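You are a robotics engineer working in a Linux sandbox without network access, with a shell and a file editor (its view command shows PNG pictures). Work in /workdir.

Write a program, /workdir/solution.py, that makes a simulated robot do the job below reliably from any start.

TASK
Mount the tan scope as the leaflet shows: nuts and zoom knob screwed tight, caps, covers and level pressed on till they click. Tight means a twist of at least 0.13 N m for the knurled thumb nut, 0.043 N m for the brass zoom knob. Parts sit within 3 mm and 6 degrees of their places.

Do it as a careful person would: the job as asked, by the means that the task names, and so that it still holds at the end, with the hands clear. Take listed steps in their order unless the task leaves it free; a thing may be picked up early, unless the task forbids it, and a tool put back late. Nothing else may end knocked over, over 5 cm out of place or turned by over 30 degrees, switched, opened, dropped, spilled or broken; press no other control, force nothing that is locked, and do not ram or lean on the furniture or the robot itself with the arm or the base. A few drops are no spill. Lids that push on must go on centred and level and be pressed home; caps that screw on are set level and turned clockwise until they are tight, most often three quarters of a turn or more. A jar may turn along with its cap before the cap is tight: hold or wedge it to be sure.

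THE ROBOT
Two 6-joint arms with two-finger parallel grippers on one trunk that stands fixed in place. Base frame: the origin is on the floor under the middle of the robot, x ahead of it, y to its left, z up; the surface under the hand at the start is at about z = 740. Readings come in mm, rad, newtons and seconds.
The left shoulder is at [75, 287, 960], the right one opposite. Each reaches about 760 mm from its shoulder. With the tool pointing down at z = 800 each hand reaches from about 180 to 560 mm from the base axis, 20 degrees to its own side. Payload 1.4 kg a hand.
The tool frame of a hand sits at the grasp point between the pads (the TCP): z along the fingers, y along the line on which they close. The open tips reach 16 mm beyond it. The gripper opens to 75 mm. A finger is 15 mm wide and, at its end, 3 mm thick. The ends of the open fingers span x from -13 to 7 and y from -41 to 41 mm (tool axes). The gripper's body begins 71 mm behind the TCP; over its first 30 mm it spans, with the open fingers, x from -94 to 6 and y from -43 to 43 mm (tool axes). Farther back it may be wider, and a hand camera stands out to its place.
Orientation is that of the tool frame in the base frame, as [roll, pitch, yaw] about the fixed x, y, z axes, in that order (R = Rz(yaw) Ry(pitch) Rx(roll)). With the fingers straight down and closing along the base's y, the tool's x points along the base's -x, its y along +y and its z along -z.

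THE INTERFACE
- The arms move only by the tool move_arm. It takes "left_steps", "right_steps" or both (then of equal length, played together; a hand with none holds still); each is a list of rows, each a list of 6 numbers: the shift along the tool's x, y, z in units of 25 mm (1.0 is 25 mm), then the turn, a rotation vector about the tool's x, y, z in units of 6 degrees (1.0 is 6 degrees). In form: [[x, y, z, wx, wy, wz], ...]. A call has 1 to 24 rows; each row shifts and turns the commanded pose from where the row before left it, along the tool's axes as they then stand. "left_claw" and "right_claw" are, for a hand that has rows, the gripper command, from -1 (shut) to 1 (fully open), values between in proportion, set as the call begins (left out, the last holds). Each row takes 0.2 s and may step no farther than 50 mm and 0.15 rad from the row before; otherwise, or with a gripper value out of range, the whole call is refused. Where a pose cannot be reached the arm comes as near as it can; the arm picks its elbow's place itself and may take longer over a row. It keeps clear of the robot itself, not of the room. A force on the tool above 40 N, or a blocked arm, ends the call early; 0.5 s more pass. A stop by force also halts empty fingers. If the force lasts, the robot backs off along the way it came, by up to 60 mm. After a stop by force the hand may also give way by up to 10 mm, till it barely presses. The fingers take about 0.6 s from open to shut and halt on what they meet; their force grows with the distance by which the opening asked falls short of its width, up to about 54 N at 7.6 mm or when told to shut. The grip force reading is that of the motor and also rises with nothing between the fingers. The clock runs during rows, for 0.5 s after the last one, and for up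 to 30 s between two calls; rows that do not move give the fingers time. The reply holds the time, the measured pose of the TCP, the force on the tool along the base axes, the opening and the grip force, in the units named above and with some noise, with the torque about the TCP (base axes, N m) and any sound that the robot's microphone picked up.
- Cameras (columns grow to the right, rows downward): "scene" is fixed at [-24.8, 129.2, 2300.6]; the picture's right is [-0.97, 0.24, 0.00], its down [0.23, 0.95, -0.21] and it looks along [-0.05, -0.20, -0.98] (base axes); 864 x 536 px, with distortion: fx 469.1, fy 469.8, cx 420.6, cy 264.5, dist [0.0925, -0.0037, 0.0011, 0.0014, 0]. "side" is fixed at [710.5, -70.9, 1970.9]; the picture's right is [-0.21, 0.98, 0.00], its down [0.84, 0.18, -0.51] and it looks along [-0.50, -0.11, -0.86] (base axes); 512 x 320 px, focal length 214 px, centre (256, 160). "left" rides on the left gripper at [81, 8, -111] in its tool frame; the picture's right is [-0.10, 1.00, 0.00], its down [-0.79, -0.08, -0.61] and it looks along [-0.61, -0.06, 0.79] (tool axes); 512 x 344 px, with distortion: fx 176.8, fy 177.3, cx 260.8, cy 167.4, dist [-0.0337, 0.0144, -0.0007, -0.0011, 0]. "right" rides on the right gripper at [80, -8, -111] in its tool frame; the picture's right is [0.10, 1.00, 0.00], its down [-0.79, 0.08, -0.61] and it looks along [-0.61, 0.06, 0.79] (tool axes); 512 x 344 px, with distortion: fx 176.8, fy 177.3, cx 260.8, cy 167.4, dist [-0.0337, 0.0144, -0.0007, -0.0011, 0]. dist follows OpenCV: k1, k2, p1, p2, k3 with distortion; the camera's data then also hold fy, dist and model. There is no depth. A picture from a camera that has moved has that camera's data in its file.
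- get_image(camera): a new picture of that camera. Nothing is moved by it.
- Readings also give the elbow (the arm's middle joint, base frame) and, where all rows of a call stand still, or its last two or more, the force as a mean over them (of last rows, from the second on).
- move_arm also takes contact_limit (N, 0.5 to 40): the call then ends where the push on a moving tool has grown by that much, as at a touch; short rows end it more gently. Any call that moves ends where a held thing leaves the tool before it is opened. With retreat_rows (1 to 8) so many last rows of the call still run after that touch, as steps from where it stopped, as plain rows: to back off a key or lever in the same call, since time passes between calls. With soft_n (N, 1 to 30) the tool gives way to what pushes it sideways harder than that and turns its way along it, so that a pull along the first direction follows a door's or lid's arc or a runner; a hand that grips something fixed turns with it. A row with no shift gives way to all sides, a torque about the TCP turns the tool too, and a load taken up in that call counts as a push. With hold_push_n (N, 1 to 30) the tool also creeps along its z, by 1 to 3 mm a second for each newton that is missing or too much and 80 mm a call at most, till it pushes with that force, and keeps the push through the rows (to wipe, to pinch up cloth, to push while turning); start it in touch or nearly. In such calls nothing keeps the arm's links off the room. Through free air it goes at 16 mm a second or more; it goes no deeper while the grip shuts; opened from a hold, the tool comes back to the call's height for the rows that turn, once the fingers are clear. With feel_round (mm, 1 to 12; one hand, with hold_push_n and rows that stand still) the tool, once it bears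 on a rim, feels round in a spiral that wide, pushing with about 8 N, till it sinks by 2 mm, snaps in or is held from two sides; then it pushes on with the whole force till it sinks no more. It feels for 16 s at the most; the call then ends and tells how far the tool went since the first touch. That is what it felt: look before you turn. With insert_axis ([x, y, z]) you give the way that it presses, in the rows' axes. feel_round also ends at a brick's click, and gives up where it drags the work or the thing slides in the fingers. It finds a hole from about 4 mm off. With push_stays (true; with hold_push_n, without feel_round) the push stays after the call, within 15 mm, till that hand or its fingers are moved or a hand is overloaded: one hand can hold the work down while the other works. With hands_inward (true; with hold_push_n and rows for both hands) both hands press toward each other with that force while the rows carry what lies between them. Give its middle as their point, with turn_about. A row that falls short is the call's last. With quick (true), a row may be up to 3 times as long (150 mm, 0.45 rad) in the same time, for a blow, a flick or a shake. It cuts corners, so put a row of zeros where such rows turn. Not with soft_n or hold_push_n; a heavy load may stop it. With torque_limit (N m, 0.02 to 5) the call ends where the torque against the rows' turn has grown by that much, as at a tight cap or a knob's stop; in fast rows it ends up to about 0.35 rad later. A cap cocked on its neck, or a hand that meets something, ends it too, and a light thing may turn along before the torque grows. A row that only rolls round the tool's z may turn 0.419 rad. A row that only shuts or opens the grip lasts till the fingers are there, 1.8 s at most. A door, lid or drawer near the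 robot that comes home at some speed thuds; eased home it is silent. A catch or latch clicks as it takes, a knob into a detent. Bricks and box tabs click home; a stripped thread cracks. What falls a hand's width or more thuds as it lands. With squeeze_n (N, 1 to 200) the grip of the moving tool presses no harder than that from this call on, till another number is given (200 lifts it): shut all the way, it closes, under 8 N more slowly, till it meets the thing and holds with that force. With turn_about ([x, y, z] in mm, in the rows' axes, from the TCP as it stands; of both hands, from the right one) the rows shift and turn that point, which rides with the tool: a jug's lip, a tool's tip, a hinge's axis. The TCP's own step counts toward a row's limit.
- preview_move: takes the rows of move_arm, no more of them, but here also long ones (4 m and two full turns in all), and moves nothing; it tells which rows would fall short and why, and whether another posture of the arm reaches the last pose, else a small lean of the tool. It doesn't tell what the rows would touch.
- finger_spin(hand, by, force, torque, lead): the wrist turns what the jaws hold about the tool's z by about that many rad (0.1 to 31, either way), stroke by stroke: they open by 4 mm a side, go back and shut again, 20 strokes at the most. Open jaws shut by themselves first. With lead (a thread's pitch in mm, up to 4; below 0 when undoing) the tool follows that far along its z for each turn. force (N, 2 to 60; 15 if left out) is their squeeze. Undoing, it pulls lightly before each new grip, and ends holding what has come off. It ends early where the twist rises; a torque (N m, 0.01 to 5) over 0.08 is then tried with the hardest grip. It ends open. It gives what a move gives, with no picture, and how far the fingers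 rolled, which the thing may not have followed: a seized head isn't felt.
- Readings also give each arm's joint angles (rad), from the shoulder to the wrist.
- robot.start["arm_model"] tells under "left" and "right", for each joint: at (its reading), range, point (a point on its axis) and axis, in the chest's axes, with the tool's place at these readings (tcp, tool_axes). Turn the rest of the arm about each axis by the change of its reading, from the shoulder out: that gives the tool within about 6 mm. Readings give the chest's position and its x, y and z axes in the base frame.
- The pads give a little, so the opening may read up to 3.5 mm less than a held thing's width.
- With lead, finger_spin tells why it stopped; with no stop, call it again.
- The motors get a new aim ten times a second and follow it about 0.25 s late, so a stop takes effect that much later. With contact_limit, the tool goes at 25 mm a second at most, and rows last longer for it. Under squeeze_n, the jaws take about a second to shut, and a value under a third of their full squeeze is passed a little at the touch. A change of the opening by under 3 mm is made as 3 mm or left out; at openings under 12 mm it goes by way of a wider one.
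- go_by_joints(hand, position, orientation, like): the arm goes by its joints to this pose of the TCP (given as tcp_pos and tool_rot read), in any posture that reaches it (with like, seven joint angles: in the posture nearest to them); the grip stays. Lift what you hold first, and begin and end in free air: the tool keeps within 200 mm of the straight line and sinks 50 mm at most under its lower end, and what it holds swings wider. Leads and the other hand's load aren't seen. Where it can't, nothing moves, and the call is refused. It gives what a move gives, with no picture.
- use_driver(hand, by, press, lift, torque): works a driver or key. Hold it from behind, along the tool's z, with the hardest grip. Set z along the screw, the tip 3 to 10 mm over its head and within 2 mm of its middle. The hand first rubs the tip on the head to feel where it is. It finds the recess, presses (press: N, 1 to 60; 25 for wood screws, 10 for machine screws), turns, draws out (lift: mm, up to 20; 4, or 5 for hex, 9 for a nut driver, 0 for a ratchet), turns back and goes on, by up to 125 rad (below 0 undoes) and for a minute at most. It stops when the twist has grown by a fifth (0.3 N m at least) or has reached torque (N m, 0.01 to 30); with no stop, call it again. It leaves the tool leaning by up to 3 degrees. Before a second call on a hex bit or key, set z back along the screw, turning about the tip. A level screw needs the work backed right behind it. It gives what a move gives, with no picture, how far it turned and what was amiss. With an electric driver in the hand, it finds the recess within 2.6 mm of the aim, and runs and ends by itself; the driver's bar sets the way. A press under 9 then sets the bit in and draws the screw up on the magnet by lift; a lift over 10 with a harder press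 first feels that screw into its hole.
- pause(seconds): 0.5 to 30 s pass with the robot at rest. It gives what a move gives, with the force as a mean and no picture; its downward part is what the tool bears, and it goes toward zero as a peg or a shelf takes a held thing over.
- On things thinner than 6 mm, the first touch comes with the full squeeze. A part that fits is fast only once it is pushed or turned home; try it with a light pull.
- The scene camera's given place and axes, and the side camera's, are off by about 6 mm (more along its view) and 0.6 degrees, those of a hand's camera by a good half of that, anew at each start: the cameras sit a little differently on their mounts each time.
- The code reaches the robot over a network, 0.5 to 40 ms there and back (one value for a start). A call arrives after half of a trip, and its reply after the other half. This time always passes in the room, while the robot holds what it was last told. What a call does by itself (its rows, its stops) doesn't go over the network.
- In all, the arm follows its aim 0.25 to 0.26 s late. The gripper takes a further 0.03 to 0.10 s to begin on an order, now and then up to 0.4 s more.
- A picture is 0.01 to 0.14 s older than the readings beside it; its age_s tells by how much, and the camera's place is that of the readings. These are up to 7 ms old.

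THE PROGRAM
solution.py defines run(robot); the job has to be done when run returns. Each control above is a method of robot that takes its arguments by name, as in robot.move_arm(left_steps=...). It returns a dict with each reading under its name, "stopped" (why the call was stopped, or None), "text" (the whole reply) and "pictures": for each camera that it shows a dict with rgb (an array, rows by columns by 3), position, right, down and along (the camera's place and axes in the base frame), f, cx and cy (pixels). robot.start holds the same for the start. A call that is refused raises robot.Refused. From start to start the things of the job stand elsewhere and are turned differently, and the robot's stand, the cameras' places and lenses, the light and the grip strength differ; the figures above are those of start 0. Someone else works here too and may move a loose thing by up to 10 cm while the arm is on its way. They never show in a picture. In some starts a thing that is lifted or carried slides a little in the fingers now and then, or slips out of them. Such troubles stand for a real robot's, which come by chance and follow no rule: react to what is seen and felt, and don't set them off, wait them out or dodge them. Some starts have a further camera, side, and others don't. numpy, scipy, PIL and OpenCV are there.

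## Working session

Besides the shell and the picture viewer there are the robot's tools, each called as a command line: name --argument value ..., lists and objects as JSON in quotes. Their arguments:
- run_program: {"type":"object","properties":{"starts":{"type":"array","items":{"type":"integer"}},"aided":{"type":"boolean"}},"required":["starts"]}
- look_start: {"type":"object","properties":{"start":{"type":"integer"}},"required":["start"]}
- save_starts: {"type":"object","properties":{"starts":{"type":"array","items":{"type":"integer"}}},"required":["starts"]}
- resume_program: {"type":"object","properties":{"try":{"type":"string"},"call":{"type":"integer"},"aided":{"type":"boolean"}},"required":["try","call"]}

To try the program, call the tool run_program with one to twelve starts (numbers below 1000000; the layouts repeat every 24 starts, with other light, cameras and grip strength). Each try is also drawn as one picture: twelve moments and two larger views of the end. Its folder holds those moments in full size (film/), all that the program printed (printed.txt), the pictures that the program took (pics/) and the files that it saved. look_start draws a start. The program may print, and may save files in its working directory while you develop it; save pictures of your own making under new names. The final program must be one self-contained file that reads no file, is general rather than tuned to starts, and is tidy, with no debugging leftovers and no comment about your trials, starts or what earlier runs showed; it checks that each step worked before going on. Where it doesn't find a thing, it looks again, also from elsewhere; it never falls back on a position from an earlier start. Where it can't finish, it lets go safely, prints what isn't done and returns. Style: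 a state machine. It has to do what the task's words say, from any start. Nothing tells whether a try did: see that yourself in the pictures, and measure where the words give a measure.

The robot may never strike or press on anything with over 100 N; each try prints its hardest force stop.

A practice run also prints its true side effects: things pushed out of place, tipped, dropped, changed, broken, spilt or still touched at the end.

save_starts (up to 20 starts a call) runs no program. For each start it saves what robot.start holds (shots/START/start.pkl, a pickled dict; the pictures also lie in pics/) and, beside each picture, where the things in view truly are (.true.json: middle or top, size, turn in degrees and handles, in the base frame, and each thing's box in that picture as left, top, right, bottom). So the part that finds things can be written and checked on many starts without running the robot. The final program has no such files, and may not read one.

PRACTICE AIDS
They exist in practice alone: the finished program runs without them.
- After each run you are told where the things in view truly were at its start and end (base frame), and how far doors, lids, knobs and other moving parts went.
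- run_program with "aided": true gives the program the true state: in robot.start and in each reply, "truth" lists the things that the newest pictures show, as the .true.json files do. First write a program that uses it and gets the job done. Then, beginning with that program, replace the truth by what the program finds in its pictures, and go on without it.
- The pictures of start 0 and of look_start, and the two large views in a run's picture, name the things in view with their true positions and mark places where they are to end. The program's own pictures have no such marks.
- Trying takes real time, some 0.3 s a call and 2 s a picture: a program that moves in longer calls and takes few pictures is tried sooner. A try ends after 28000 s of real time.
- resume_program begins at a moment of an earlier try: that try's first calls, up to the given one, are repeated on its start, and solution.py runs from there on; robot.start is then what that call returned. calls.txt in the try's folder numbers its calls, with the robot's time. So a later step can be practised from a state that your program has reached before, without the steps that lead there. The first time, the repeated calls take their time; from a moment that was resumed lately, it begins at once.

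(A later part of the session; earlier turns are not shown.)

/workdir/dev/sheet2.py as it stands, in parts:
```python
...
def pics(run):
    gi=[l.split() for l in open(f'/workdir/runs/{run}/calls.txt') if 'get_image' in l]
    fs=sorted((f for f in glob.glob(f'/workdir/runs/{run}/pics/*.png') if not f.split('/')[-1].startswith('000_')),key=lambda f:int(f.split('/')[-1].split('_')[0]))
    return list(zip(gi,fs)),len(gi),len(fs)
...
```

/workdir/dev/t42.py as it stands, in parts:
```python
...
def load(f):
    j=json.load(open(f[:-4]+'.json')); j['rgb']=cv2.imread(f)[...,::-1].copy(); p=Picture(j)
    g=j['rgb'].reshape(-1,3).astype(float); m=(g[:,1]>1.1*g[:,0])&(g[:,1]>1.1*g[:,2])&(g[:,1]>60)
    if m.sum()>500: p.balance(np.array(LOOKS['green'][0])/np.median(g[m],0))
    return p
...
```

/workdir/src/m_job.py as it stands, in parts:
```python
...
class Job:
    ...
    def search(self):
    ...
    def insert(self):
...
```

```bash
cd /workdir; cat > dev/presses.py <<'E'
import glob,re,sys
name=sys.argv[1]
for f in sorted(glob.glob('runs/0[23]*_start*/log.txt')):
    L=open(f).read().split('\n')
    cur=None;plan='';br='';blk=[]
    for i,l in enumerate(L):
        if l.startswith('STATE'): cur=l
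        if l.startswith('  plan '): plan=l
        if l.startswith('  brace_pose'): br=l
        if l.startswith('   cmd') or l.startswith('   !'): blk.append(l)
        if l.startswith('STATE'): blk=[]
        if l.startswith('  ENTER '+name):
            fs=[(int(re.search(r' f (\d+)',b).group(1)),b) for b in blk if b.startswith('   cmd')]
            m=max(fs,key=lambda x:x[0]) if fs else (0,'')
            if m[0]>=7:
                side=re.search(r'(left|right)',plan).group(1)
                lv=plan.split('leave')[1]
                lv=' '.join(lv.split()[:-1])
                print(f[5:17],side,'F',m[0],l.split()[3] if name!='level' else l.split()[2],re.sub(r'\s+',' ',m[1].split('off')[1].split('bel')[0]),'|',lv)
            blk=[]
E
python3 dev/presses.py 'small cap' | awk '{print}' | sort -t'F' -k2 -n | cut -c1-170
```

```text
027_start22/ left F 7 True  [ 1.3 1.5 -1.4] rot [ 0.3 -0.2 0.5] F [ 2. 2. 10.]  | [ 0.75 -0.11 -0.65] [-0.64 0.09 -0.76]
030_start105 left F 7 True  [-0.5 0.9 -3.1] rot [ 0.4 0.1 -0.3] F [-2. 2. 5.]  | [ 0.32 -0.82 -0.47] [0.95 0.28 0.16]
030_start107 right F 7 True  [ 0.7 -1.7 -2.9] rot [-0.2 0.1 -0.4] F [ 1. -0. 5.]  | [ 0.64 -0.02 -0.77] [-0.77 0.02 -0.64]
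031_start102 right F 7 True  [ 0.6 -1.1 -2.6] rot [-0.4 -0.1 -0.2] F [2. 0. 4.]  | [ 0.64 -0.01 -0.77] [-0.77 0.01 -0.64]
026_start7/l left F 10 True  [-0.1 0.8 -2.9] rot [ 0. -0.2 -0.1] F [ 1. -3. 9.]  | [ 0.48 0.31 -0.82] [ 0.87 -0.15 0.46]
027_start21/ left F 10 True  [ 0.3 0.9 -2.8] rot [0.1 0.3 0.6] F [-1. 0. 7.]  | [ 0.64 -0.01 -0.77] [-0.77 0.01 -0.64]
027_start23/ left F 10 True  [ 1.1 1.2 -2.6] rot [ 0.3 -0.2 0.2] F [ 1. -3. 7.]  | [ 0.5 0.01 -0.87] [-0.87 -0.02 -0.5 ]
028_start10/ left F 10 True  [ 0.3 1.9 -2.4] rot [ 0.9 0.3 -1. ] F [-1. -4. 8.]  | [ 0.34 0.02 -0.94] [0.94 0.06 0.34]
028_start16/ right F 10 True  [ 1.5 0.5 -3.2] rot [-0. -0.1 0.1] F [-1. 2. 8.]  | [ 0.64 0.01 -0.77] [-0.77 -0.02 -0.64]
028_start20/ left F 10 True  [ 1.8 0.5 -2.2] rot [-0.4 -0.2 0.6] F [ 1. -4. 5.]  | [ 0.5 -0.02 -0.87] [-0.87 0.02 -0.5 ]
028_start8/l right F 10 True  [ 0.3 -0.9 -2.7] rot [-0. -0.1 -0.1] F [-0. 5. 8.]  | [ 0.5 -0.3 -0.82] [0.87 0.17 0.47]
029_start25/ left F 10 True  [ 1.4 0.6 -3.2] rot [-0.3 -0.1 0.7] F [ 1. -3. 8.]  | [ 0.64 -0.01 -0.77] [-0.77 0.01 -0.64]
030_start101 right F 10 True  [ 1.3 -1.9 -3.3] rot [-0.9 -0.1 -0.2] F [0. 4. 7.]  | [ 0.64 -0. -0.77] [-0.77 0.01 -0.64]
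030_start103 left F 10 True  [-0.1 -0.1 -1.6] rot [-0.2 0.3 0.3] F [-1. 7. 10.]  | [ 0.49 0.31 -0.82] [ 0.87 -0.15 0.47]
030_start106 left F 10 True  [-0.1 1.5 -3.7] rot [ 0.9 -0.4 -0.7] F [-1. -3. 7.]  | [ 0.33 0.02 -0.94] [0.94 0.06 0.33]
030_start111 right F 10 True  [ 1.4 0. -2.4] rot [ 0.5 0.4 -0.5] F [-0. -2. 12.]  | [ 0.64 0.02 -0.77] [-0.77 -0.03 -0.64]
024_start1/l left F 13 True  [ 1.8 1.2 -5. ] rot [-0.1 0.1 0.9] F [-4. 3. 13.]  | [ 0.64 -0.28 -0.72] [-0.77 -0.2 -0.6 ]
026_start1/l left F 13 True  [ 1.7 0.8 -4.8] rot [-0.1 -0.3 1. ] F [-3. 3. 12.]  | [ 0.5 -0.01 -0.87] [-0.87 0.02 -0.5 ]
026_start10/ left F 13 True  [ 0.8 2.7 -3.6] rot [ 1. -0.2 -0.5] F [-2. 3. 12.]  | [ 0.34 0.01 -0.94] [0.94 0.03 0.34]
026_start11/ left F 13 True  [ 0.4 1.5 -6.4] rot [-0.2 -0.5 1.4] F [-5. 4. 11.]  | [ 0.5 -0.01 -0.87] [-0.87 0.01 -0.5 ]
026_start5/l left F 13 True  [ 1.9 0.2 -3.6] rot [ 0.2 -0.1 0.5] F [-1. -3. 8.]  | [ 0.5 -0.01 -0.87] [-0.87 0.02 -0.5 ]
026_start6/l left F 13 True  [ 1.1 1. -4.5] rot [-0.4 -0.4 1. ] F [-2. -5. 8.]  | [ 0.49 -0.01 -0.87] [-0.87 0.02 -0.49]
027_start12/ left F 13 True  [ 2.2 2.5 -3.7] rot [ 0.6 0.1 -0.2] F [-1. -2. 9.]  | [ 0.49 0. -0.87] [-0.87 0. -0.49]
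027_start17/ right F 13 True  [ 1.8 -0.8 -3.4] rot [-0.4 0.1 -0.5] F [-2. 4. 7.]  | [ 0.64 -0. -0.77] [-0.77 -0. -0.64]
027_start18/ left F 13 True  [ 0.6 0.2 -4.8] rot [-0.2 -0.2 0.7] F [-5. 0. 9.]  | [ 0.49 -0.01 -0.87] [-0.87 0.01 -0.49]
028_start0/l left F 13 True  [ 0.7 1.7 -3.3] rot [-0. 0.2 0.4] F [ 1. 10. 16.]  | [ 0.63 -0. -0.77] [-0.77 -0. -0.63]
028_start13/ left F 13 True  [ 1.6 1.8 -3. ] rot [0.3 0.2 0.4] F [-2. 1. 10.]  | [ 0.64 -0. -0.77] [-0.77 -0. -0.64]
028_start14/ left F 13 True  [ 1. 1.8 -3.2] rot [0.3 0. 0.4] F [-1. 6. 15.]  | [ 0.34 0. -0.94] [0.94 0.01 0.34]
028_start15/ right F 13 True  [ 2.3 1.7 -2.6] rot [ 0.4 0.2 -0.3] F [-4. -1. 11.]  | [ 0.64 0.02 -0.77] [-0.77 -0.04 -0.64]
028_start22/ left F 13 True  [ 1.8 1.7 -2.6] rot [ 0.2 -0.1 -0.1] F [-3. 2. 13.]  | [ 0.63 0. -0.77] [-0.77 -0.01 -0.63]
028_start3/l left F 13 True  [ 1.6 2.2 -4.5] rot [ 0.9 -0.4 -0.3] F [-4. 2. 9.]  | [ 0.5 0.01 -0.86] [-0.86 -0.01 -0.5 ]
029_start30/ right F 13 True  [ 1.8 -0.1 -3.3] rot [-0.4 0.1 0.7] F [-1. -1. 8.]  | [ 0.64 -0.01 -0.77] [-0.77 0.01 -0.64]
029_start35/ left F 13 True  [ 0.8 0.3 -2.5] rot [-0.1 -0.1 0.7] F [-1. -3. 10.]  | [ 0.64 -0.02 -0.77] [-0.77 0.02 -0.64]
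030_start100 right F 13 True  [ 1.1 0.4 -3.5] rot [ 0.2 0.3 -0.4] F [0. 1. 9.]  | [ 0.64 0.01 -0.77] [-0.77 -0.01 -0.64]
030_start108 right F 13 True  [ 1.3 -2.1 -3.9] rot [-0.3 0.2 0.1] F [-2. -3. 13.]  | [ 0.64 -0. -0.77] [-0.77 0. -0.64]
030_start110 left F 13 True  [ 0.6 1.5 -3.8] rot [ 0.1 -0.3 0.1] F [-2. -2. 10.]  | [ 0.34 0.01 -0.94] [0.94 0.02 0.34]
026_start2/l left F 16 True  [ 1.5 1.5 -4.6] rot [ 0.2 -0.1 0.1] F [ 1. -6. 9.]  | [ 0.5 0.01 -0.87] [-0.87 -0.02 -0.5 ]
026_start3/l left F 16 True  [ 2.3 1.7 -5.7] rot [ 0.8 -0.4 -0.2] F [-8. 2. 12.]  | [ 0.5 0. -0.86] [-0.86 -0. -0.5 ]
026_start4/l left F 16 True  [ 1.7 1. -5.8] rot [ 0.2 -0.5 0.5] F [-3. -4. 9.]  | [ 0.49 0. -0.87] [-0.87 -0.01 -0.49]
027_start19/ left F 16 True  [ 2.2 0.9 -4.6] rot [ 0.1 -0.3 0.1] F [-6. -5. 5.]  | [ 0.5 -0. -0.86] [-0.86 -0. -0.5 ]
028_start4/l left F 16 True  [ 1.8 0.5 -5. ] rot [ 0.2 -0.5 0.4] F [-6. 2. 15.]  | [ 0.5 0. -0.87] [-0.87 -0.01 -0.5 ]
030_start104 left F 16 True  [ 1.4 0.6 -5.7] rot [-0. -0.5 0.5] F [-5. 3. 14.]  | [ 0.42 0. -0.91] [-0.91 -0.01 -0.42]
027_start16/ left F 25 True  [ 3.1 2.5 -8.6] rot [-0.1 -0.5 1.1] F [-6. 3. 21.]  | [ 0.5 -0. -0.87] [-0.87 0. -0.5 ]
027_start22/ left F 25 False  [ 6.3 2.3 -11.3] rot [ 0.7 -1.4 0.2] F [-5. 2. 19.]  | [ 0.5 0. -0.87] [-0.87 -0.01 -0.5 ]
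027_start22/ left F 25 False  [ 6.6 2.7 -11.2] rot [ 0.7 -1.3 0.3] F [-7. 3. 21.]  | [ 0.5 0. -0.87] [-0.87 -0.01 -0.5 ]
027_start22/ left F 25 False  [ 6.8 2.2 -10.9] rot [ 0.9 -1.3 0.7] F [-3. 3. 21.]  | [ 0.5 0. -0.87] [-0.87 -0.01 -0.5 ]
027_start22/ left F 25 False  [ 7.5 2.3 -11.5] rot [ 0.6 -1.3 0.1] F [-11. 2. 17.]  | [ 0.5 0. -0.87] [-0.87 -0.01 -0.5 ]
027_start22/ left F 28 False  [ 6.1 3.8 -12.6] rot [ 1.4 -1.8 -0.6] F [-7. 4. 20.]  | [ 0.5 0. -0.87] [-0.87 -0.01 -0.5 ]
027_start22/ left F 28 False  [ 6.1 4.2 -13.2] rot [ 0.7 -2.2 -0.4] F [-0. 1. 20.]  | [ 0.5 0. -0.87] [-0.87 -0.01 -0.5 ]
027_start22/ left F 28 False  [ 6.9 2.5 -11.6] rot [ 0.9 -1.4 0.4] F [-4. 2. 21.]  | [ 0.5 0. -0.87] [-0.87 -0.01 -0.5 ]
027_start22/ left F 28 False  [ 6.9 3.1 -13.3] rot [ 0.7 -1.8 -0.2] F [-8. 0. 20.]  | [ 0.5 0. -0.87] [-0.87 -0.01 -0.5 ]
027_start22/ left F 28 False  [ 7. 3.2 -13.3] rot [ 1.2 -1.8 -0.3] F [-7. 3. 19.]  | [ 0.5 0. -0.87] [-0.87 -0.01 -0.5 ]
027_start22/ left F 28 False  [ 7.5 2.3 -12.2] rot [ 0.6 -1.5 0. ] F [-9. 2. 19.]  | [ 0.5 0. -0.87] [-0.87 -0.01 -0.5 ]
```

```bash
cd /workdir; awk '/STATE choose small cap/{p=1} /STATE choose big cover/{p=0} p' runs/027_start22/log.txt | grep -v '^   look\|judge\|settle\|vantage' | cut -c1-200 | awk 'NR<60 || /plan|ENTER|STATE|brace/' | head -130
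```

```text
STATE choose small cap call 986 t 1440 cpu 118
  plan small cap [-71. 282.  15.] left Seat cost 8.0 (0.6 4.2 3.1) w 28 take z,x [ 0.48  0.01 -0.88] [-0.88 -0.01 -0.48] leave [ 0.5   0.   -0.87] [-0.87 -0.01 -0.5 ] 0.3s
STATE approach small cap call 986 t 1440 cpu 118
  confirm small cap True True bel [-70.9 282.4  14.7] true [-70 281  14] y-89 t90 0.3s
STATE grasp small cap call 988 t 1444 cpu 119
   fingers 994 0 -> 26.7 58.0
    held [0.7 -0.1 -0.9|-0.0 0.0 -0.0] bel [-71.4 281.5  44.4] true [-71 280  44] y-89 t90
STATE carry small cap call 996 t 1451 cpu 120
    held [0.5 -0.1 -0.6|0.0 0.2 0.0] bel [-55.7   1.4  60.5] true [-56   1  60] y-90 t91
STATE assist small cap call 998 t 1455 cpu 121
  brace_pose right (array([ 29., -59., 109.]), array([ 0.  ,  0.5 , -0.87]), array([-1.,  0.,  0.])) 0.0s
  braced [-0.6 -0.1 -2.9|0.8 0.3 0.5] F [ 3.  -0.8 17.8]
STATE insert small cap call 1009 t 1469 cpu 121
    held [0.5 -0.1 -0.6|0.0 0.2 0.0] bel [-47.5   1.1  60.2] true [-48   1  60] y-90 t91
   cmd 1013 h 14.8 f 0 off [ 0.7 -0.8 15.1] rot [ 0.1 -0.1  0.1] F [1. 2. 2.] bel [-45.3   0.3  61. ] true [-45   0  60] y-90 t91
   cmd 1014 h 12.4 f 0 off [-0.8  0.3 12.5] rot [ 0.2 -0.1 -0.3] F [1. 1. 2.] bel [-42.7   1.4  59.6] true [-43   1  59] y-90 t91
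   cmd 1015 h 10.0 f 0 off [-0.5 -0.4 10.1] rot [ 0.  -0.  -0.1] F [-1.  3.  2.] bel [-40.3   0.8  59.8] true [-40   0  59] y-90 t91
   cmd 1016 h 7.6 f 0 off [-0.4  0.1  8.1] rot [-0.2  0.1 -0.1] F [-0.  2.  3.] bel [-38.2   1.3  59.9] true [-38   1  59] y-90 t91
   cmd 1017 h 5.1 f 0 off [-0.3 -0.3  5.9] rot [-0.2  0.1 -0.1] F [0. 1. 2.] bel [-36.    0.9  60.1] true [-36   1  60] y-90 t91
   cmd 1018 h 2.7 f 0 off [-0.4 -0.3  3.3] rot [-0.2  0.1 -0.1] F [1. 1. 2.] bel [-33.5   0.9  60. ] true [-33   1  60] y-90 t91
   cmd 1019 h 0.3 f 0 off [-0.5  0.2  2. ] rot [-0.3  0.2 -0.1] F [0. 2. 1.] bel [-32.2   1.4  59.9] true [-32   1  59] y-90 t91
   cmd 1020 h -2.1 f 0 off [-1.1 -0.2  1. ] rot [-0.1  0.4 -0.2] F [ 3. -1.  1.] bel [-31.1   1.   59.3] true [-31   1  59] y-90 t91
   cmd 1021 h -4.6 f 0 off [-1.1  0.5  0.8] rot [ 0.1  0.8 -0.2] F [3. 1. 4.] bel [-31.    1.7  59.3] true [-31   1  59] y-90 t90
   cmd 1022 h -0.2 f 7 off [ 0.7  1.3 -1.7] rot [ 0.1 -0.2  0. ] F [ 1. -2.  3.] bel [-28.5   2.5  61.1] true [-31   1  59] y-90 t91
   cmd 1023 h -2.0 f 10 off [ 1.1  1.8 -2.6] rot [ 0.7 -0.1  0.2] F [-1.  3. 11.] bel [-27.6   3.   61.5] true [-31   1  60] y-90 t91
   cmd 1024 h -2.0 f 13 off [ 1.7  1.6 -3.1] rot [ 0.6 -0.2  0.2] F [ 0. -1. 11.] bel [-27.1   2.9  62.1] true [-31   1  60] y-90 t91
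   cmd 1025 h -2.0 f 16 off [ 2.1  1.7 -3.6] rot [ 0.6 -0.2  0.2] F [-1.  1. 14.] bel [-26.6   2.9  62.5] true [-31   1  60] y-90 t91
   cmd 1026 h -2.0 f 19 off [ 2.5  1.7 -5. ] rot [ 0.6 -0.1  0.3] F [-3.  2. 21.] bel [-25.3   2.9  62.9] true [-30   1  60] y-90 t91
   cmd 1027 h -2.0 f 22 off [ 3.4  1.9 -6.2] rot [ 0.6 -0.6  0.2] F [ 1. -3. 17.] bel [-24.    3.1  63.9] true [-30   1  60] y-90 t91
   cmd 1028 h -2.0 f 25 off [ 4.9  2.3 -8.3] rot [ 0.6 -0.7  0.4] F [-2. -1. 18.] bel [-21.9   3.5  65.4] true [-28   1  61] y-90 t91
   ! 1029 left  ['heard: snap']
   cmd 1029 h -2.0 f 28 off [  6.1   3.8 -12.6] rot [ 1.4 -1.8 -0.6] F [-7.  4. 20.] bel [-17.6   5.   66.7] true [-24   3  62] y-91 t89
   ! 1030 left  ['heard: pop']
   cmd 1030 h -2.0 f 19 off [ 3.4  4.4 -8.7] rot [ 1.4 -1.  -0.8] F [-3.  1. 14.] bel [-21.5   5.6  63.9] true [-27   3  61] y-91 t88
   cmd 1031 h -2.0 f 11 off [ 1.6  3.9 -6.4] rot [ 1.4 -0.7 -0.7] F [-2.  4. 13.] bel [-23.8   5.2  62.1] true [-27   3  60] y-91 t88
   cmd 1032 h -2.0 f 3 off [-0.   2.2 -3.6] rot [ 0.9 -0.3 -0.4] F [1. 4. 3.] bel [-26.6   3.4  60.4] true [-28   2  59] y-90 t88
   cmd 1033 h -2.0 f 7 off [ 0.7  1.9 -4.5] rot [ 1.1 -0.4 -0.7] F [-0.  3.  9.] bel [-25.7   3.1  61.2] true [-28   3  60] y-91 t88
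   cmd 1034 h -2.0 f 10 off [ 1.   2.3 -5.4] rot [ 1.1 -0.6 -0.7] F [-0.  3. 10.] bel [-24.8   3.5  61.5] true [-27   3  60] y-91 t88
   cmd 1035 h -2.0 f 13 off [ 2.1  2.8 -6.4] rot [ 1.1 -0.6 -1. ] F [-3. -0. 10.] bel [-23.9   4.   62.6] true [-27   3  60] y-91 t88
   cmd 1036 h -2.0 f 16 off [ 2.3  3.3 -7.4] rot [ 1.3 -1.  -0.8] F [-1.  0. 11.] bel [-22.8   4.5  62.8] true [-27   3  60] y-91 t88
   cmd 1037 h -2.0 f 19 off [ 3.   2.6 -8. ] rot [ 1.4 -0.9 -0.9] F [-4.  4. 16.] bel [-22.3   3.8  63.5] true [-27   3  60] y-91 t88
   cmd 1038 h -2.0 f 22 off [ 4.   3.  -9.1] rot [ 1.4 -1.2 -0.8] F [-2. -2. 12.] bel [-21.2   4.3  64.5] true [-28   3  61] y-91 t88
   ! 1039 left  ['heard: snap']
   cmd 1039 h -2.0 f 25 off [  5.    3.5 -11.1] rot [ 1.5 -1.5 -0.8] F [-5.  2. 19.] bel [-19.2   4.7  65.5] true [-27   3  61] y-91 t88
   cmd 1040 h -2.0 f 17 off [ 3.4  4.3 -9.8] rot [ 1.5 -1.6 -0.8] F [-2. -0. 12.] bel [-20.5   5.5  63.9] true [-27   3  61] y-91 t88
   ! 1041 left  ['heard: pop']
   cmd 1041 h -2.0 f 10 off [ 1.9  3.8 -6.9] rot [ 1.3 -1.  -0.6] F [-0.  3. 10.] bel [-23.3   5.   62.4] true [-28   3  60] y-91 t88
   cmd 1042 h -2.0 f 3 off [ 0.4  2.5 -4.4] rot [ 0.6 -0.7 -0.2] F [-1.  3.  3.] bel [-25.8   3.8  60.8] true [-28   3  59] y-90 t88
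   cmd 1043 h -2.0 f 7 off [ 1.6  3.  -5.8] rot [ 1.  -0.9 -0.3] F [-0. -2.  2.] bel [-24.5   4.2  62.1] true [-28   3  60] y-90 t88
   cmd 1044 h -2.0 f 5 off [ 0.4  2.6 -5.1] rot [ 0.9 -0.7 -0.4] F [0. 4. 7.] bel [-25.1   3.8  60.9] true [-28   2  59] y-90 t88
   cmd 1045 h -2.0 f 4 off [ 0.5  2.4 -5.1] rot [ 0.8 -0.7 -0.5] F [ 0. -0.  1.] bel [-25.1   3.7  61. ] true [-28   2  59] y-90 t88
   cmd 1046 h -2.0 f 3 off [ 0.5  2.2 -4.6] rot [ 0.7 -0.7 -0.4] F [-1. -3. -2.] bel [-25.6   3.4  61. ] true [-28   3  59] y-90 t88
   cmd 1047 h -2.2 f 0 off [-0.1  1.4 -2.3] rot [-0.  -0.1 -0.3] F [-0. -3. -4.] bel [-27.9   2.6  60.4] true [-29   3  59] y-90 t88
   cmd 1048 h 0.2 f 0 off [-0.3  0.8 -1.9] rot [-0.  -0.5 -0.2] F [ 1. -1. -2.] bel [-28.3   2.   60.1] true [-29   3  59] y-90 t89
   cmd 1049 h 2.6 f 0 off [0.1 1.3 1.3] rot [ 0.  -0.3 -0.3] F [-0. -2. -2.] bel [-31.5   2.5  60.5] true [-32   3  59] y-90 t89
   cmd 1050 h 5.0 f 0 off [-0.1  1.3  2.9] rot [-0.1 -0.5 -0.2] F [ 1. -3. -2.] bel [-33.1   2.5  60.4] true [-34   3  59] y-90 t89
   cmd 1051 h 7.4 f 0 off [-0.   1.3  5.3] rot [-0.2 -0.5 -0.3] F [-0. -1. -2.] bel [-35.5   2.5  60.4] true [-36   3  59] y-90 t89
   cmd 1052 h 9.8 f 0 off [-1.1  1.7  9.2] rot [-0.1 -0.2 -0.4] F [-1. -1. -2.] bel [-39.4   2.9  59.3] true [-40   4  58] y-90 t89
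   cmd 1053 h 12.2 f 0 off [-1.3  1.8 12. ] rot [ 0.  -0.  -0.3] F [-1. -1. -2.] bel [-42.2   2.9  59. ] true [-43   4  57] y-90 t88
  ENTER small cap False aim [ 0. -0.] h 17.3
  ENTER small cap False aim [0. 0.] h 16.3
  ENTER small cap False aim [0. 0.] h 17.6
  ENTER small cap False aim [-0.6  0.5] h 17.5
  ENTER small cap False aim [ 0.1 -1.1] h 17.0
  ENTER small cap False aim [0.8 1.1] h 16.5
  ENTER small cap False aim [-1.6 -0.3] h 17.3
  ENTER small cap False aim [ 1.5 -1. ] h 16.9
  ENTER small cap False aim [-0.5  1.9] h 16.8
  ENTER small cap False aim [-1.  -1.9] h 18.3
STATE recover small cap call 1581 t 2100 cpu 135
STATE set_aside small cap call 1585 t 2110 cpu 135
STATE choose small cap call 1603 t 2127 cpu 136
  plan small cap [-73. 165.  14.] left Seat cost 5.2 (0.6 1.7 2.9) w 28 take z,x [ 0.26 -0.72 -0.65] [-0.12  0.64 -0.76] leave [ 0.75 -0.11 -0.65] [-0.64  0.09 -0.76] 0.3s
STATE approach small cap call 1603 t 2127 cpu 137
STATE grasp small cap call 1605 t 2130 cpu 137
STATE carry small cap call 1612 t 2136 cpu 137
STATE assist small cap call 1614 t 2141 cpu 138
  brace_pose right (array([ 27., -60., 110.]), array([ 0.22,  0.5 , -0.84]), array([-0.97,  0.  , -0.26])) 0.0s
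  braced [-2.2 -0.1 -3.9|0.3 0.1 0.7] F [-2.5 -4.3 19.6]
STATE insert small cap call 1624 t 2154 cpu 139
  ENTER small cap True aim [0. 0.] h -0.3
STATE release small cap call 1645 t 2171 cpu 140
```

```bash
cd /workdir; cat src/c_shapes.py | sed -n 1,163p
```

```text
# ---------------------------------------------------------------------------
# The things of the job. The board's frame has its origin on the board's top
# under the middle of the jig; a part goes onto its seat along its own -z.
# ---------------------------------------------------------------------------

BOARD_HALF = np.array([155.0, 430.0])
BOARD_THICKNESS = 12.0
BOARD_RIM = np.array([(x * BOARD_HALF[0], y * BOARD_HALF[1], 0) for side in (-1, 1) for along in np.linspace(-1, 1, 300)
                      for x, y in ((side, along), (along, side))])
PLATE_HALF, PLATE_TOP = (45.0, 100.0), 13.8
AXIS_HEIGHT = 60.0
SADDLE_TOP = 59.3
STUD_X, STUD_Y, STUD_TOP = 29.0, 52.0, 75.0
EAR = 6.9
SEAT_TOP = 27.0
BOSS_Y, BOSS_TOP = 92.4, 29.3
ALONG_Y = rot(X, -90)
ROUND = 36


def span(middle, half):
    return middle - half, middle + half


def spot(radius, x, y, z):
    """The dark mouth of a hole."""
    return rod(radius, z - 0.3, z + 0.05, "hole", 16).at((x, y, 0))


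def table_shape():
    """The table's top, and a strip of the dark floor that shows beyond its edges."""
    return Mesh([block((-193, 700), (-508, 900), (-32, -BOARD_THICKNESS), "table", quiet=True),
                 block((-218, 700), (-530, 900), (-32, -BOARD_THICKNESS - 1), "black", quiet=True)])


def board_shape():
    xs, ys = span(0, BOARD_HALF[0]), span(0, BOARD_HALF[1])
    return Mesh([block(xs, ys, (-BOARD_THICKNESS, -0.1), "wood", quiet=True),
                 block(xs, ys, (-0.2, 0), "green"),
                 block((-152, -136.3), (-416.7, -305.3), (-0.1, 0.1), "label")])


def stands_shape():
    """The pegs, blocks and cradle that the parts are laid out on."""
    solids = [rod(2.1, 0, 11.7, "wood", 10).at((x, y, 0)) for x in (-70.4, -10.1) for y in (-230.4, -285.4)]
    solids += [block(span(-20, 11.8), span(-370, 11.8), (0, 14), "wood"),
               block(span(101.2, 14.6), span(-371.2, 8.7), (0, 12), "wood"),
               block(span(110, 17), span(215, 11.5), (0, 16), "wood", quiet=True)]
    for place, yaw, offset in (((-74, -164, 0), 0, 19.3), ((-59, 364, 0), 0, 18), ((-70, 281, 0), 90, 14)):
        solids += [block(span(x, 3.5), span(0, 11), (0, 6.5), "wood", quiet=True).at(place, rot(Z, yaw))
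                   for x in (-offset, offset)]
    fork = [(-23.4, 0), (23.4, 0), (23.4, 30.3), (15.3, 30.3), (15.3, 19), (-15.3, 19), (-15.3, 30.3), (-23.4, 30.3)]
    solids += [prism(fork, *span(y, 7.8), "wood", quiet=True).at((110, 0, 0)) for y in (153.4, 273.7)]
    return Mesh(solids)


def jig_shape():
    solids = [block(span(0, PLATE_HALF[0]), span(0, PLATE_HALF[1]), (0, PLATE_TOP), "plate"),
              block((-43, -25), (-70, 0), (13.7, 13.9), "label"),
              block(span(0, 10.5), span(0, 84), (PLATE_TOP, 22), "steel", quiet=True),
              block(span(0, 16.8), span(0, 63.7), (18.3, 39.6), "black")]
    dip = math.asin((AXIS_HEIGHT - SADDLE_TOP) / 15.2)
    saddle = ([(-36, 37), (36, 37), (36, SADDLE_TOP)] + arc(15.2, -dip, dip - math.pi, AXIS_HEIGHT)
              + [(-36, SADDLE_TOP)])
    for y in (-STUD_Y, STUD_Y):
        solids.append(prism(saddle, *span(y, 9.9), "black"))
        solids += [rod(2.4, SADDLE_TOP, STUD_TOP, "steel", 12).at((x, y, 0)) for x in (-STUD_X, STUD_X)]
    return Mesh(solids)


def scope_shape():
    outline = [((0, -154), "hole"), ((23, -154), "hole"), ((23, -161.8), "black"), ((25.7, -161.8), "black"),
               ((25.7, -151.6), "tan"), ((25.7, -120.7), "tan"), ((15, -77.9), "tan"), ((15, 72.1), "tan"),
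               ((20.9, 80.9), "tan"), ((20.9, 84.3), "black"), ((22.3, 84.3), "black"), ((22.3, 100.4), "black"),
               ((20.9, 100.4), "tan"), ((20.9, 151.9), "black"), ((20.9, 162.2), "black"),
               ((17.5, 162.2), "hole"), ((17.5, 156), "hole"), ((0, 156), "hole")]
    points, materials = zip(*outline)
    return Mesh([lathe(points, materials, 28).at(rotation=ALONG_Y),
                 block(span(0, 18.2), span(0, 19.4), span(0, 17.8), "tan"),
                 rod(11, 17.8, 32.6, "brass"),
                 rod(8.8, 18.2, 30.2, "brass").at(rotation=rot(Y, -90)),
                 rod(5.6, 21, BOSS_TOP, "tan", 16).at((0, BOSS_Y, 0)),
                 spot(2.2, 0, BOSS_Y, BOSS_TOP)])


def strap_shape(with_seat):
    inner, outer = math.asin(0.5 / 15.4), math.asin((EAR + 0.5) / 20.6)
    outline = ([(-35.8, 0)] + arc(15.4, math.pi - inner, inner, -0.5) + [(35.8, 0), (35.8, EAR)]
               + arc(20.6, outer, math.pi - outer, -0.5) + [(-35.8, EAR)])
    solids = [prism(outline, -9.8, 9.8, "black")] + [spot(2.7, x, 0, EAR) for x in (-STUD_X, STUD_X)]
    if with_seat:
        solids += [block(span(0, 10.8), span(0, 9.8), (19, SEAT_TOP), "red"), spot(3.5, 0, 0, SEAT_TOP)]
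    return Mesh(solids, 2)


def nut_shape():
    profile = [(0, -14.4), (2.5, -14.5), (5.4, -14.5), (5.4, 3), (10.2, 3), (10.2, 14.5), (0, 14.5)]
    return Mesh([lathe(profile, ["hole"] + ["steel"] * 5, 20)], ROUND, swell=0.8)


def knob_shape():
    profile = [(0, -17), (1.9, -17), (1.9, -8), (4.6, -8), (4.6, 0), (7, 0), (7, 17), (0, 17)]
    return Mesh([lathe(profile, ["steel"] * 2 + ["brass"] * 5, 20)], ROUND)


def level_shape():
    return Mesh([block(span(0, 14.6), span(0, 7.6), (8, 19.7), "red"),
                 block(span(0, 11), span(0, 3.3), (18.7, 20.1), "lime"),
                 rod(3, 0, 8, "black", 12)], 2)


def cup_shape(radius, height, bore, material):
    top, inside = height / 2, "hole" if material == "black" else material
    profile = [(0, top - 2.5), (bore, top - 2.5), (bore, -top), (radius, -top), (radius, top), (0, top)]
    return Mesh([lathe(profile, [inside] * 2 + [material] * 3, 28)], ROUND, cup=True)


# Sections of one finger: z, x from and to, y from and to, counted from the pad.
FINGER = [(-58, -92, 6, 2, 24), (-42, -55, 6, 1.6, 20), (-11.3, -28.4, 6, 0.7, 7.3), (14.7, -5.6, 6, -0.1, 2.6)]
PALM = (-94, 7), (-65, 65), (-200, -55)


@functools.lru_cache(maxsize=8)
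def hand_shape(opening):
    half = opening / 2
    return Mesh([loft([(z, a, b, half + c, half + d) for z, a, b, c, d in FINGER], "finger"),
                 loft([(z, a, b, -half - d, -half - c) for z, a, b, c, d in FINGER], "finger"),
                 block(*PALM, "finger", quiet=True)])


# How many times more room than a fingertip each of the hand's hulls should have.
HULL_MARGINS = np.array([1.5, 1.5, 1.5, 1.5, 1, 1, 2.5, 2.5, 2.5, 2.5])


@functools.lru_cache(maxsize=None)
def hand_hulls(narrow, wide):
    """The room that the fingers sweep between two openings; the palm, the wrist and the camera on its stalk."""
    rings = [box_corners((a, b), (narrow / 2 + c, wide / 2 + d), [z]) for z, a, b, c, d in FINGER]
    fingers = [Hull(np.vstack(pair) * (1, side, 1)) for pair in zip(rings, rings[1:]) for side in (1, -1)]
    camera = [(x, y, z) for x, z in ((70, -118), (93, -100), (110, -123), (87, -142)) for y in (-26, 26)]
    return fingers + [Hull(box_corners(PALM[0], PALM[1], (-100, -55))),
                      Hull(box_corners((-100, 12), (-56, 56), (-215, -100))),
                      Hull(camera), Hull(box_corners((0, 85), (-22, 22), (-150, -108)))]


SHAPES = {
    "table": table_shape(),
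    "board": board_shape(),
    "stands": stands_shape(),
    "jig": jig_shape(),
    "scope": scope_shape(),
    "red strap": strap_shape(True),
    "plain strap": strap_shape(False),
    "nut": nut_shape(),
    "knob": knob_shape(),
    "large cap": cup_shape(16.9, 20, 12, "black"),
    "small cap": cup_shape(14, 19.4, 9.5, "black"),
    "big cover": cup_shape(29, 17.4, 26, "orange"),
    "small cover": cup_shape(23.6, 17.4, 21, "orange"),
    "level": level_shape(),
}
```

```bash
cd /workdir; for n in 'big cover' 'small cover'; do echo == $n; python3 dev/presses.py "$n" | sort -t'F' -k2 -n | awk '{print}' | sed 's/rot \[[^]]*\]//' | cut -c1-130 | awk '{f=$4; c[f]++; if (f>=22) print} END{for(k in c) printf "%s:%d ",k,c[k]; print ""}'; done
```

```text
== big cover
026_start10/ right F 22 True  [-0.4 0. -9.7]  F [-1. -4. 12.]  | [ 0.3 0.35 -0.89] [ 0.15 -0.94 -0.32]
026_start4/l right F 22 True  [-1.6 0.7 -6.2]  F [ 2. 1. 18.]  | [ 0.25 0.64 -0.72] [ 0.22 -0.76 -0.61]
026_start5/l right F 22 True  [-0.5 0.9 -4.9]  F [ 0. -3. 15.]  | [ 0.27 0.64 -0.72] [ 0.2 -0.77 -0.61]
026_start6/l right F 22 True  [-0.5 -0.7 -4.3]  F [ 2. -0. 19.]  | [ 0.33 0.16 -0.93] [ 0.03 -0.99 -0.16]
026_start7/l right F 22 True  [ 0.7 -0.7 -4.6]  F [-1. 6. 18.]  | [ 0.32 0.18 -0.93] [ 0.08 -0.98 -0.16]
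027_start12/ right F 22 True  [ 0.1 0.2 -5.9]  F [ 5. -5. 14.]  | [ 0.26 0.64 -0.72] [ 0.21 -0.77 -0.61]
027_start17/ right F 22 True  [ 0.6 0.7 -7.1]  F [ 1. -2. 17.]  | [ 0.26 0.64 -0.72] [ 0.22 -0.77 -0.6 ]
027_start18/ right F 22 True  [ 0.8 0.7 -6.3]  F [ 1. -5. 18.]  | [ 0.3 0.49 -0.82] [ 0.15 -0.87 -0.47]
027_start21/ right F 22 True  [-1.4 1.6 -5.9]  F [ 1. -2. 14.]  | [ 0.22 0.76 -0.61] [ 0.25 -0.65 -0.72]
027_start23/ right F 22 True  [-1. -0.5 -5.8]  F [ 1. -1. 18.]  | [ 0.28 0.51 -0.81] [ 0.19 -0.86 -0.47]
028_start0/l right F 22 True  [ 2. 0.2 -5.8]  F [ 4. -3. 17.]  | [ 0.29 0.5 -0.82] [ 0.16 -0.87 -0.47]
028_start10/ right F 22 True  [ 1.2 -0.8 -4.7]  F [-0. -3. 18.]  | [ 0.32 0.19 -0.93] [ 0.12 -0.98 -0.16]
028_start16/ right F 22 True  [ 1.7 -0.2 -5.7]  F [-1. -3. 18.]  | [ 0.31 0.35 -0.88] [ 0.13 -0.94 -0.32]
029_start25/ right F 22 True  [ 1.2 -0.9 -5.9]  F [ 6. -2. 17.]  | [-0. -0.17 -0.98] [-0.01 -0.98 0.17]
029_start30/ right F 22 True  [ 1.1 -0.5 -5.1]  F [ 3. 1. 18.]  | [-0.15 0.5 -0.85] [-0.1 -0.87 -0.49]
029_start35/ right F 22 True  [ 0.1 -0.8 -4.6]  F [-6. -8. 23.]  | [-0.01 -0.18 -0.98] [-0.03 -0.98 0.18]
030_start100 right F 22 True  [ 0.3 0.8 -6. ]  F [ 4. -6. 13.]  | [ 0.54 0.78 -0.33] [ 0.67 -0.63 -0.39]
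030_start101 right F 22 True  [ 1.4 1.1 -5.4]  F [ 4. -7. 18.]  | [ 0.3 0.5 -0.81] [ 0.16 -0.87 -0.47]
030_start103 right F 22 True  [-0.5 0.3 -5.5]  F [ 1. 3. 17.]  | [ 0.33 0.18 -0.93] [ 0.09 -0.98 -0.16]
030_start105 right F 22 True  [-0.3 0.1 -4.8]  F [-1. -6. 15.]  | [ 0.27 0.64 -0.72] [ 0.2 -0.77 -0.61]
030_start108 right F 22 True  [-0.4 0.8 -5.5]  F [-0. 2. 19.]  | [ 0.22 0.77 -0.6 ] [ 0.26 -0.64 -0.72]
026_start11/ right F 28 True  [ -8.1 1.4 -34.7]  F [ 1. -5. 10.]  | [ 0.32 0.33 -0.88] [ 0.1 -0.94 -0.32]
10:1 13:1 16:8 19:11 22:21 28:1 
== small cover
026_start1/l left F 22 True  [-0.5 0.2 -5.8]  F [-6. -1. 20.]  | [ 0.86 -0.01 -0.5 ] [0.02 1. 0. ]
026_start4/l left F 22 True  [-0.8 -0.8 -5.9]  F [-2. 3. 22.]  | [ 0.76 0.01 -0.65] [-0.01 1. 0. ]
026_start5/l left F 22 True  [-0.5 -0.6 -6.6]  F [ 3. 2. 17.]  | [ 0.64 -0.01 -0.77] [0.02 1. 0. ]
026_start6/l left F 22 True  [-0.5 -1. -6.6]  F [-4. -0. 21.]  | [ 0.93 -0.02 -0.36] [ 0.02 1. -0. ]
027_start12/ left F 22 True  [ 1.1 -1.3 -7.3]  F [ 2. 5. 19.]  | [ 0.64 -0. -0.77] [0. 1. 0.]
027_start17/ left F 22 True  [-0. -0.2 -6.7]  F [-6. -2. 19.]  | [ 0.86 0. -0.5 ] [-0. 1. -0.]
027_start18/ left F 22 True  [-0.3 -1.1 -5.8]  F [-8. 2. 17.]  | [ 0.86 -0.02 -0.51] [ 0.02 1. -0. ]
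027_start19/ left F 22 True  [ 0.3 -0. -5.6]  F [ 2. 3. 20.]  | [ 0.65 -0. -0.76] [ 0. 1. -0.]
027_start23/ left F 22 True  [ 0.1 -1.5 -6. ]  F [-5. -2. 19.]  | [ 0.87 0.02 -0.5 ] [-0.03 1. -0. ]
028_start0/l left F 22 True  [-0.5 0. -5. ]  F [-5. -1. 21.]  | [ 0.86 -0. -0.51] [-0. 1. -0.]
028_start10/ left F 22 True  [ 0.2 -2.8 -6.2]  F [ 2. 6. 23.]  | [ 0.76 0.05 -0.65] [-0.06 1. 0. ]
029_start35/ left F 22 True  [-1.9 -0.4 -4.7]  F [-1. 3. 17.]  | [ 0.14 -0.87 -0.47] [ 0.31 0.49 -0.82]
030_start103 left F 22 True  [-1. -0.4 -6. ]  F [ 0. 6. 24.]  | [ 0.76 0.02 -0.65] [-0.03 1. -0. ]
030_start106 left F 22 True  [ 0.7 -3. -5.5]  F [ 2. 3. 15.]  | [ 0.76 0.05 -0.65] [-0.06 1. 0. ]
030_start107 left F 22 True  [-1.2 0.7 -6.1]  F [-4. 1. 18.]  | [ 0.86 -0.02 -0.5 ] [ 0.03 1. -0. ]
030_start108 left F 22 True  [ 1.1 -1.4 -6.6]  F [ 4. 6. 16.]  | [ 0.64 -0. -0.77] [0. 1. 0.]
030_start110 left F 22 True  [-0.7 -1.2 -5.4]  F [-1. 3. 20.]  | [ 0.76 0.01 -0.65] [-0.02 1. 0. ]
031_start102 left F 22 True  [ 0.1 -0.4 -6.2]  F [-1. 1. 17.]  | [ 0.94 -0.01 -0.35] [ 0.01 1. -0. ]
024_start1/l left F 25 True  [ 2.3 -0.3 -20.4]  F [ 1. 6. 16.]  | [ 0.87 -0.02 -0.5 ] [ 0.02 1. -0. ]
026_start3/l left F 25 True  [ 1.3 -1.1 -7.3]  F [ 2. 6. 23.]  | [ 0.18 -0. -0.98] [-0. 1. -0.]
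027_start21/ left F 25 True  [-0.8 -0.4 -7.8]  F [-1. 4. 20.]  | [ 0.76 -0.01 -0.65] [ 0.01 1. -0. ]
028_start20/ left F 25 True  [-0.5 -0.7 -7.4]  F [ 2. 1. 19.]  | [ 0.64 -0.02 -0.77] [ 0.02 1. -0. ]
028_start3/l left F 25 True  [ 1.9 -0.8 -6.4]  F [-5. -2. 18.]  | [ 0.18 0. -0.98] [-0.01 1. -0. ]
028_start8/l left F 25 True  [-0.1 -0.1 -7.7]  F [ 1. 3. 21.]  | [ 0.64 -0. -0.77] [ 0.01 1. -0. ]
030_start101 left F 25 True  [-0.6 0.3 -7. ]  F [-1. 5. 22.]  | [ 0.64 -0. -0.77] [0.01 1. 0. ]
030_start104 left F 25 True  [-0.6 -0.5 -6.6]  F [-1. 2. 23.]  | [ 0.64 0. -0.77] [-0.01 1. -0. ]
026_start2/l left F 28 True  [ 0.6 -0.6 -8.8]  F [-2. -0. 26.]  | [ 0.64 0.01 -0.77] [-0.02 1. 0. ]
028_start16/ left F 28 True  [-2.2 -0.8 -9.6]  F [-4. 3. 33.]  | [ 0.86 0.02 -0.5 ] [-0.02 1. -0. ]
026_start11/ left F 31 True  [-3.8 0.4 -7.5]  F [-4. 3. 29.]  | [ 0.86 -0.04 -0.5 ] [ 0.05 1. -0. ]
030_start105 left F 31 True  [-2.8 -0.4 0. ]  F [-4. 0. 6.]  | [ 0.64 -0.01 -0.77] [ 0.02 1. -0. ]
16:3 19:9 22:18 25:8 28:2 31:2 
```

```bash
cd /workdir; ls runs/032_start118 | head; cat runs/032_start118/printed.txt | cut -c1-150; echo; cat runs/032_start114/printed.txt | cut -c1-150; tail -c 600 runs/032_start118/calls.txt; cat dev/sheet2.py
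```

```text
calls.txt
film
film.png
pics
printed.txt
solution.py
Trouble: no free way for the right hand
Trouble: the left arm was stopped on its way
Trouble: the big cover can't be brought over its place

Trouble: the small cover doesn't go on
Seems out of place: scope
Seems out of place: big cover
Seems out of place: small cover
72 2035.2 s move_arm
1473 2036.0 s move_arm
1474 2036.7 s move_arm
1475 2037.5 s move_arm
1476 2038.2 s move_arm
1477 2039.5 s move_arm
1478 2040.5 s move_arm
1479 2041.4 s move_arm
1480 2042.3 s move_arm
1481 2043.4 s move_arm
1482 2044.3 s move_arm
1483 2045.2 s move_arm
1484 2046.2 s move_arm
1485 2047.1 s move_arm
1486 2048.4 s move_arm
1487 2048.5 s get_image
1488 2048.9 s get_image
1489 2052.3 s move_arm
1490 2056.0 s move_arm
1491 2059.3 s move_arm
1492 2062.4 s move_arm
1493 2062.5 s get_image
1494 2066.2 s move_arm
1495 2069.8 s move_arm
1496 2069.8 s get_image
1497 2073.7 s move_arm
import sys,glob,json,cv2,numpy as np
def pics(run):
    gi=[l.split() for l in open(f'/workdir/runs/{run}/calls.txt') if 'get_image' in l]
    fs=sorted((f for f in glob.glob(f'/workdir/runs/{run}/pics/*.png') if not f.split('/')[-1].startswith('000_')),key=lambda f:int(f.split('/')[-1].split('_')[0]))
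    return list(zip(gi,fs)),len(gi),len(fs)
if __name__=='__main__':
    run,t0,t1=sys.argv[1],float(sys.argv[2]),float(sys.argv[3]); step=int(sys.argv[4]) if len(sys.argv)>4 else 1
    P,a,b=pics(run); P=[p for p in P if t0<=float(p[0][1])<=t1][::step]; print(a,b,len(P))
    ims=[]
    for g,f in P[:30]:
        im=cv2.resize(cv2.imread(f),(320,215),interpolation=cv2.INTER_AREA); cv2.putText(im,f"{g[0]} {g[1]}s {f.split('/')[-1][:-4]}",(2,14),0,0.45,(0,255,255),1); ims.append(im)
    while len(ims)%5: ims.append(0*ims[0])
    cv2.imwrite('/tmp/sheet.png',np.vstack([np.hstack(ims[i:i+5]) for i in range(0,len(ims),5)]))
```

```bash
cd /workdir; export OMP_NUM_THREADS=1; python3 - <<'E'
import sys; sys.path.insert(0,'dev')
from sheet2 import pics
import json
P,a,b=pics('032_start118')
for g,f in P:
    if 1380<float(g[1])<1800: 
        j=json.load(open(f[:-4]+'.json')); 
        print(g[0],g[1],f.split('/')[-1],[round(x) for x in j['position']],[round(x,2) for x in j['along']],end=' | ')
E
```

```text
884 1381.3 941_left.png [343, 170, 985] [0.64, -0.07, -0.77] | 889 1386.7 946_left.png [342, 174, 1013] [0.63, -0.11, -0.77] | 891 1390.1 948_left.png [479, 241, 880] [0.82, -0.05, -0.57] | 894 1393.0 951_left.png [485, 239, 866] [0.82, -0.06, -0.56] | 898 1397.0 955_left.png [487, 242, 880] [0.82, -0.05, -0.56] | 900 1400.3 958_left.png [313, -18, 914] [0.79, 0.57, -0.22] | 903 1405.7 961_left.png [314, -20, 905] [0.79, 0.58, -0.21] | 904 1406.1 962_right.png [475, -198, 854] [0.26, 0.94, 0.23] | 924 1421.7 982_left.png [291, -30, 900] [0.78, 0.57, -0.25] | 925 1422.1 983_right.png [475, -198, 854] [0.26, 0.94, 0.23] | 928 1431.7 986_left.png [350, 246, 908] [0.1, 0.76, -0.65] | 930 1433.5 988_left.png [348, 249, 886] [0.09, 0.76, -0.65] | 937 1439.2 995_left.png [348, 252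, 902] [0.09, 0.76, -0.64] | 939 1442.7 997_left.png [231, 244, 893] [0.8, 0.15, -0.58] | 943 1445.6 1001_left.png [230, 244, 875] [0.81, 0.14, -0.58] | 960 1459.3 1018_left.png [223, 242, 889] [0.8, 0.14, -0.58] | 962 1464.3 1020_left.png [308, 426, 833] [0.2, -0.96, -0.22] | 964 1466.5 1022_left.png [311, 416, 822] [0.19, -0.95, -0.23] | 969 1470.9 1027_left.png [312, 407, 840] [0.2, -0.95, -0.23] | 973 1475.5 1032_left.png [289, 385, 976] [0.34, -0.85, -0.39] | 975 1479.1 1034_left.png [310, 248, 999] [0.5, -0.07, -0.86] | 977 1483.1 1036_left.png [232, 442, 844] [0.55, -0.84, 0.04] | 980 1494.2 1039_left.png [365, 175, 870] [-0.19, 0.86, -0.47] | 982 1496.1 1041_left.png [360, 184, 853] [-0.19, 0.86, -0.47] | 988 1501.6 1047_left.png [358, 192, 869] [-0.19, 0.87, -0.46] | 990 1506.6 1049_left.png [242, 72, 884] [0.91, -0.07, -0.41] | 992 1511.1 1051_right.png [375, -53, 978] [0.63, 0.5, -0.6] | 994 1512.5 1053_right.png [376, -52, 966] [0.63, 0.49, -0.6] | 1003 1520.5 1062_left.png [251, 73, 885] [0.91, -0.06, -0.42] | 1037 1554.5 1097_left.png [249, 72, 886] [0.9, -0.06, -0.42] | 1039 1555.9 1099_left.png [261, 88, 889] [0.89, -0.13, -0.43] | 1042 1557.9 1102_left.png [262, 92, 888] [0.89, -0.15, -0.43] | 1075 1591.1 1135_left.png [262, 91, 887] [0.89, -0.15, -0.43] | 1079 1594.0 1139_left.png [269, 101, 888] [0.88, -0.19, -0.43] | 1081 1595.1 1141_left.png [268, 101, 888] [0.88, -0.19, -0.43] | 1112 1627.5 1172_left.png [269, 103, 888] [0.88, -0.18, -0.43] | 1115 1629.3 1175_left.png [274, 109, 889] [0.88, -0.21, -0.43] | 1150 1664.6 1211_left.png [273, 109, 886] [0.87, -0.22, -0.43] | 1154 1667.2 1215_left.png [277, 112, 887] [0.87, -0.23, -0.43] | 1156 1668.4 1217_left.png [278, 114, 891] [0.86, -0.23, -0.45] | 1193 1705.6 1254_left.png [278, 112, 897] [0.84, -0.23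, -0.49] | 1195 1706.8 1256_left.png [281, 112, 898] [0.85, -0.23, -0.48] | 1206 1716.3 1267_left.png [292, 114, 898] [0.83, -0.23, -0.5] | 1225 1749.3 1287_left.png [323, 111, 938] [0.87, -0.24, -0.44] | 1230 1766.0 1292_right.png [374, -236, 808] [-0.08, 0.99, 0.07] | 1231 1766.5 1293_right.png [374, -236, 808] [-0.08, 0.99, 0.07] | 1235 1771.4 1297_right.png [370, -229, 825] [-0.09, 1.0, -0.02] | 1237 1774.1 1299_right.png [372, -214, 815] [0.28, 0.96, 0.09] | 1239 1777.9 1301_left.png [373, 115, 982] [0.78, -0.35, -0.52] | 1241 1779.6 1303_left.png [372, 120, 966] [0.76, -0.34, -0.56] | 1249 1786.3 1311_right.png [372, -214, 821] [0.28, 0.96, 0.03] | 1250 1786.5 1312_right.png [372, -214, 821] [0.28, 0.96, 0.03] | 1251 1786.8 1313_right.png [372, -214, 821] [0.28, 0.96, 0.03] | 1252 1787.0 1314_right.png [372, -214, 821] [0.28, 0.96, 0.03] | 
```

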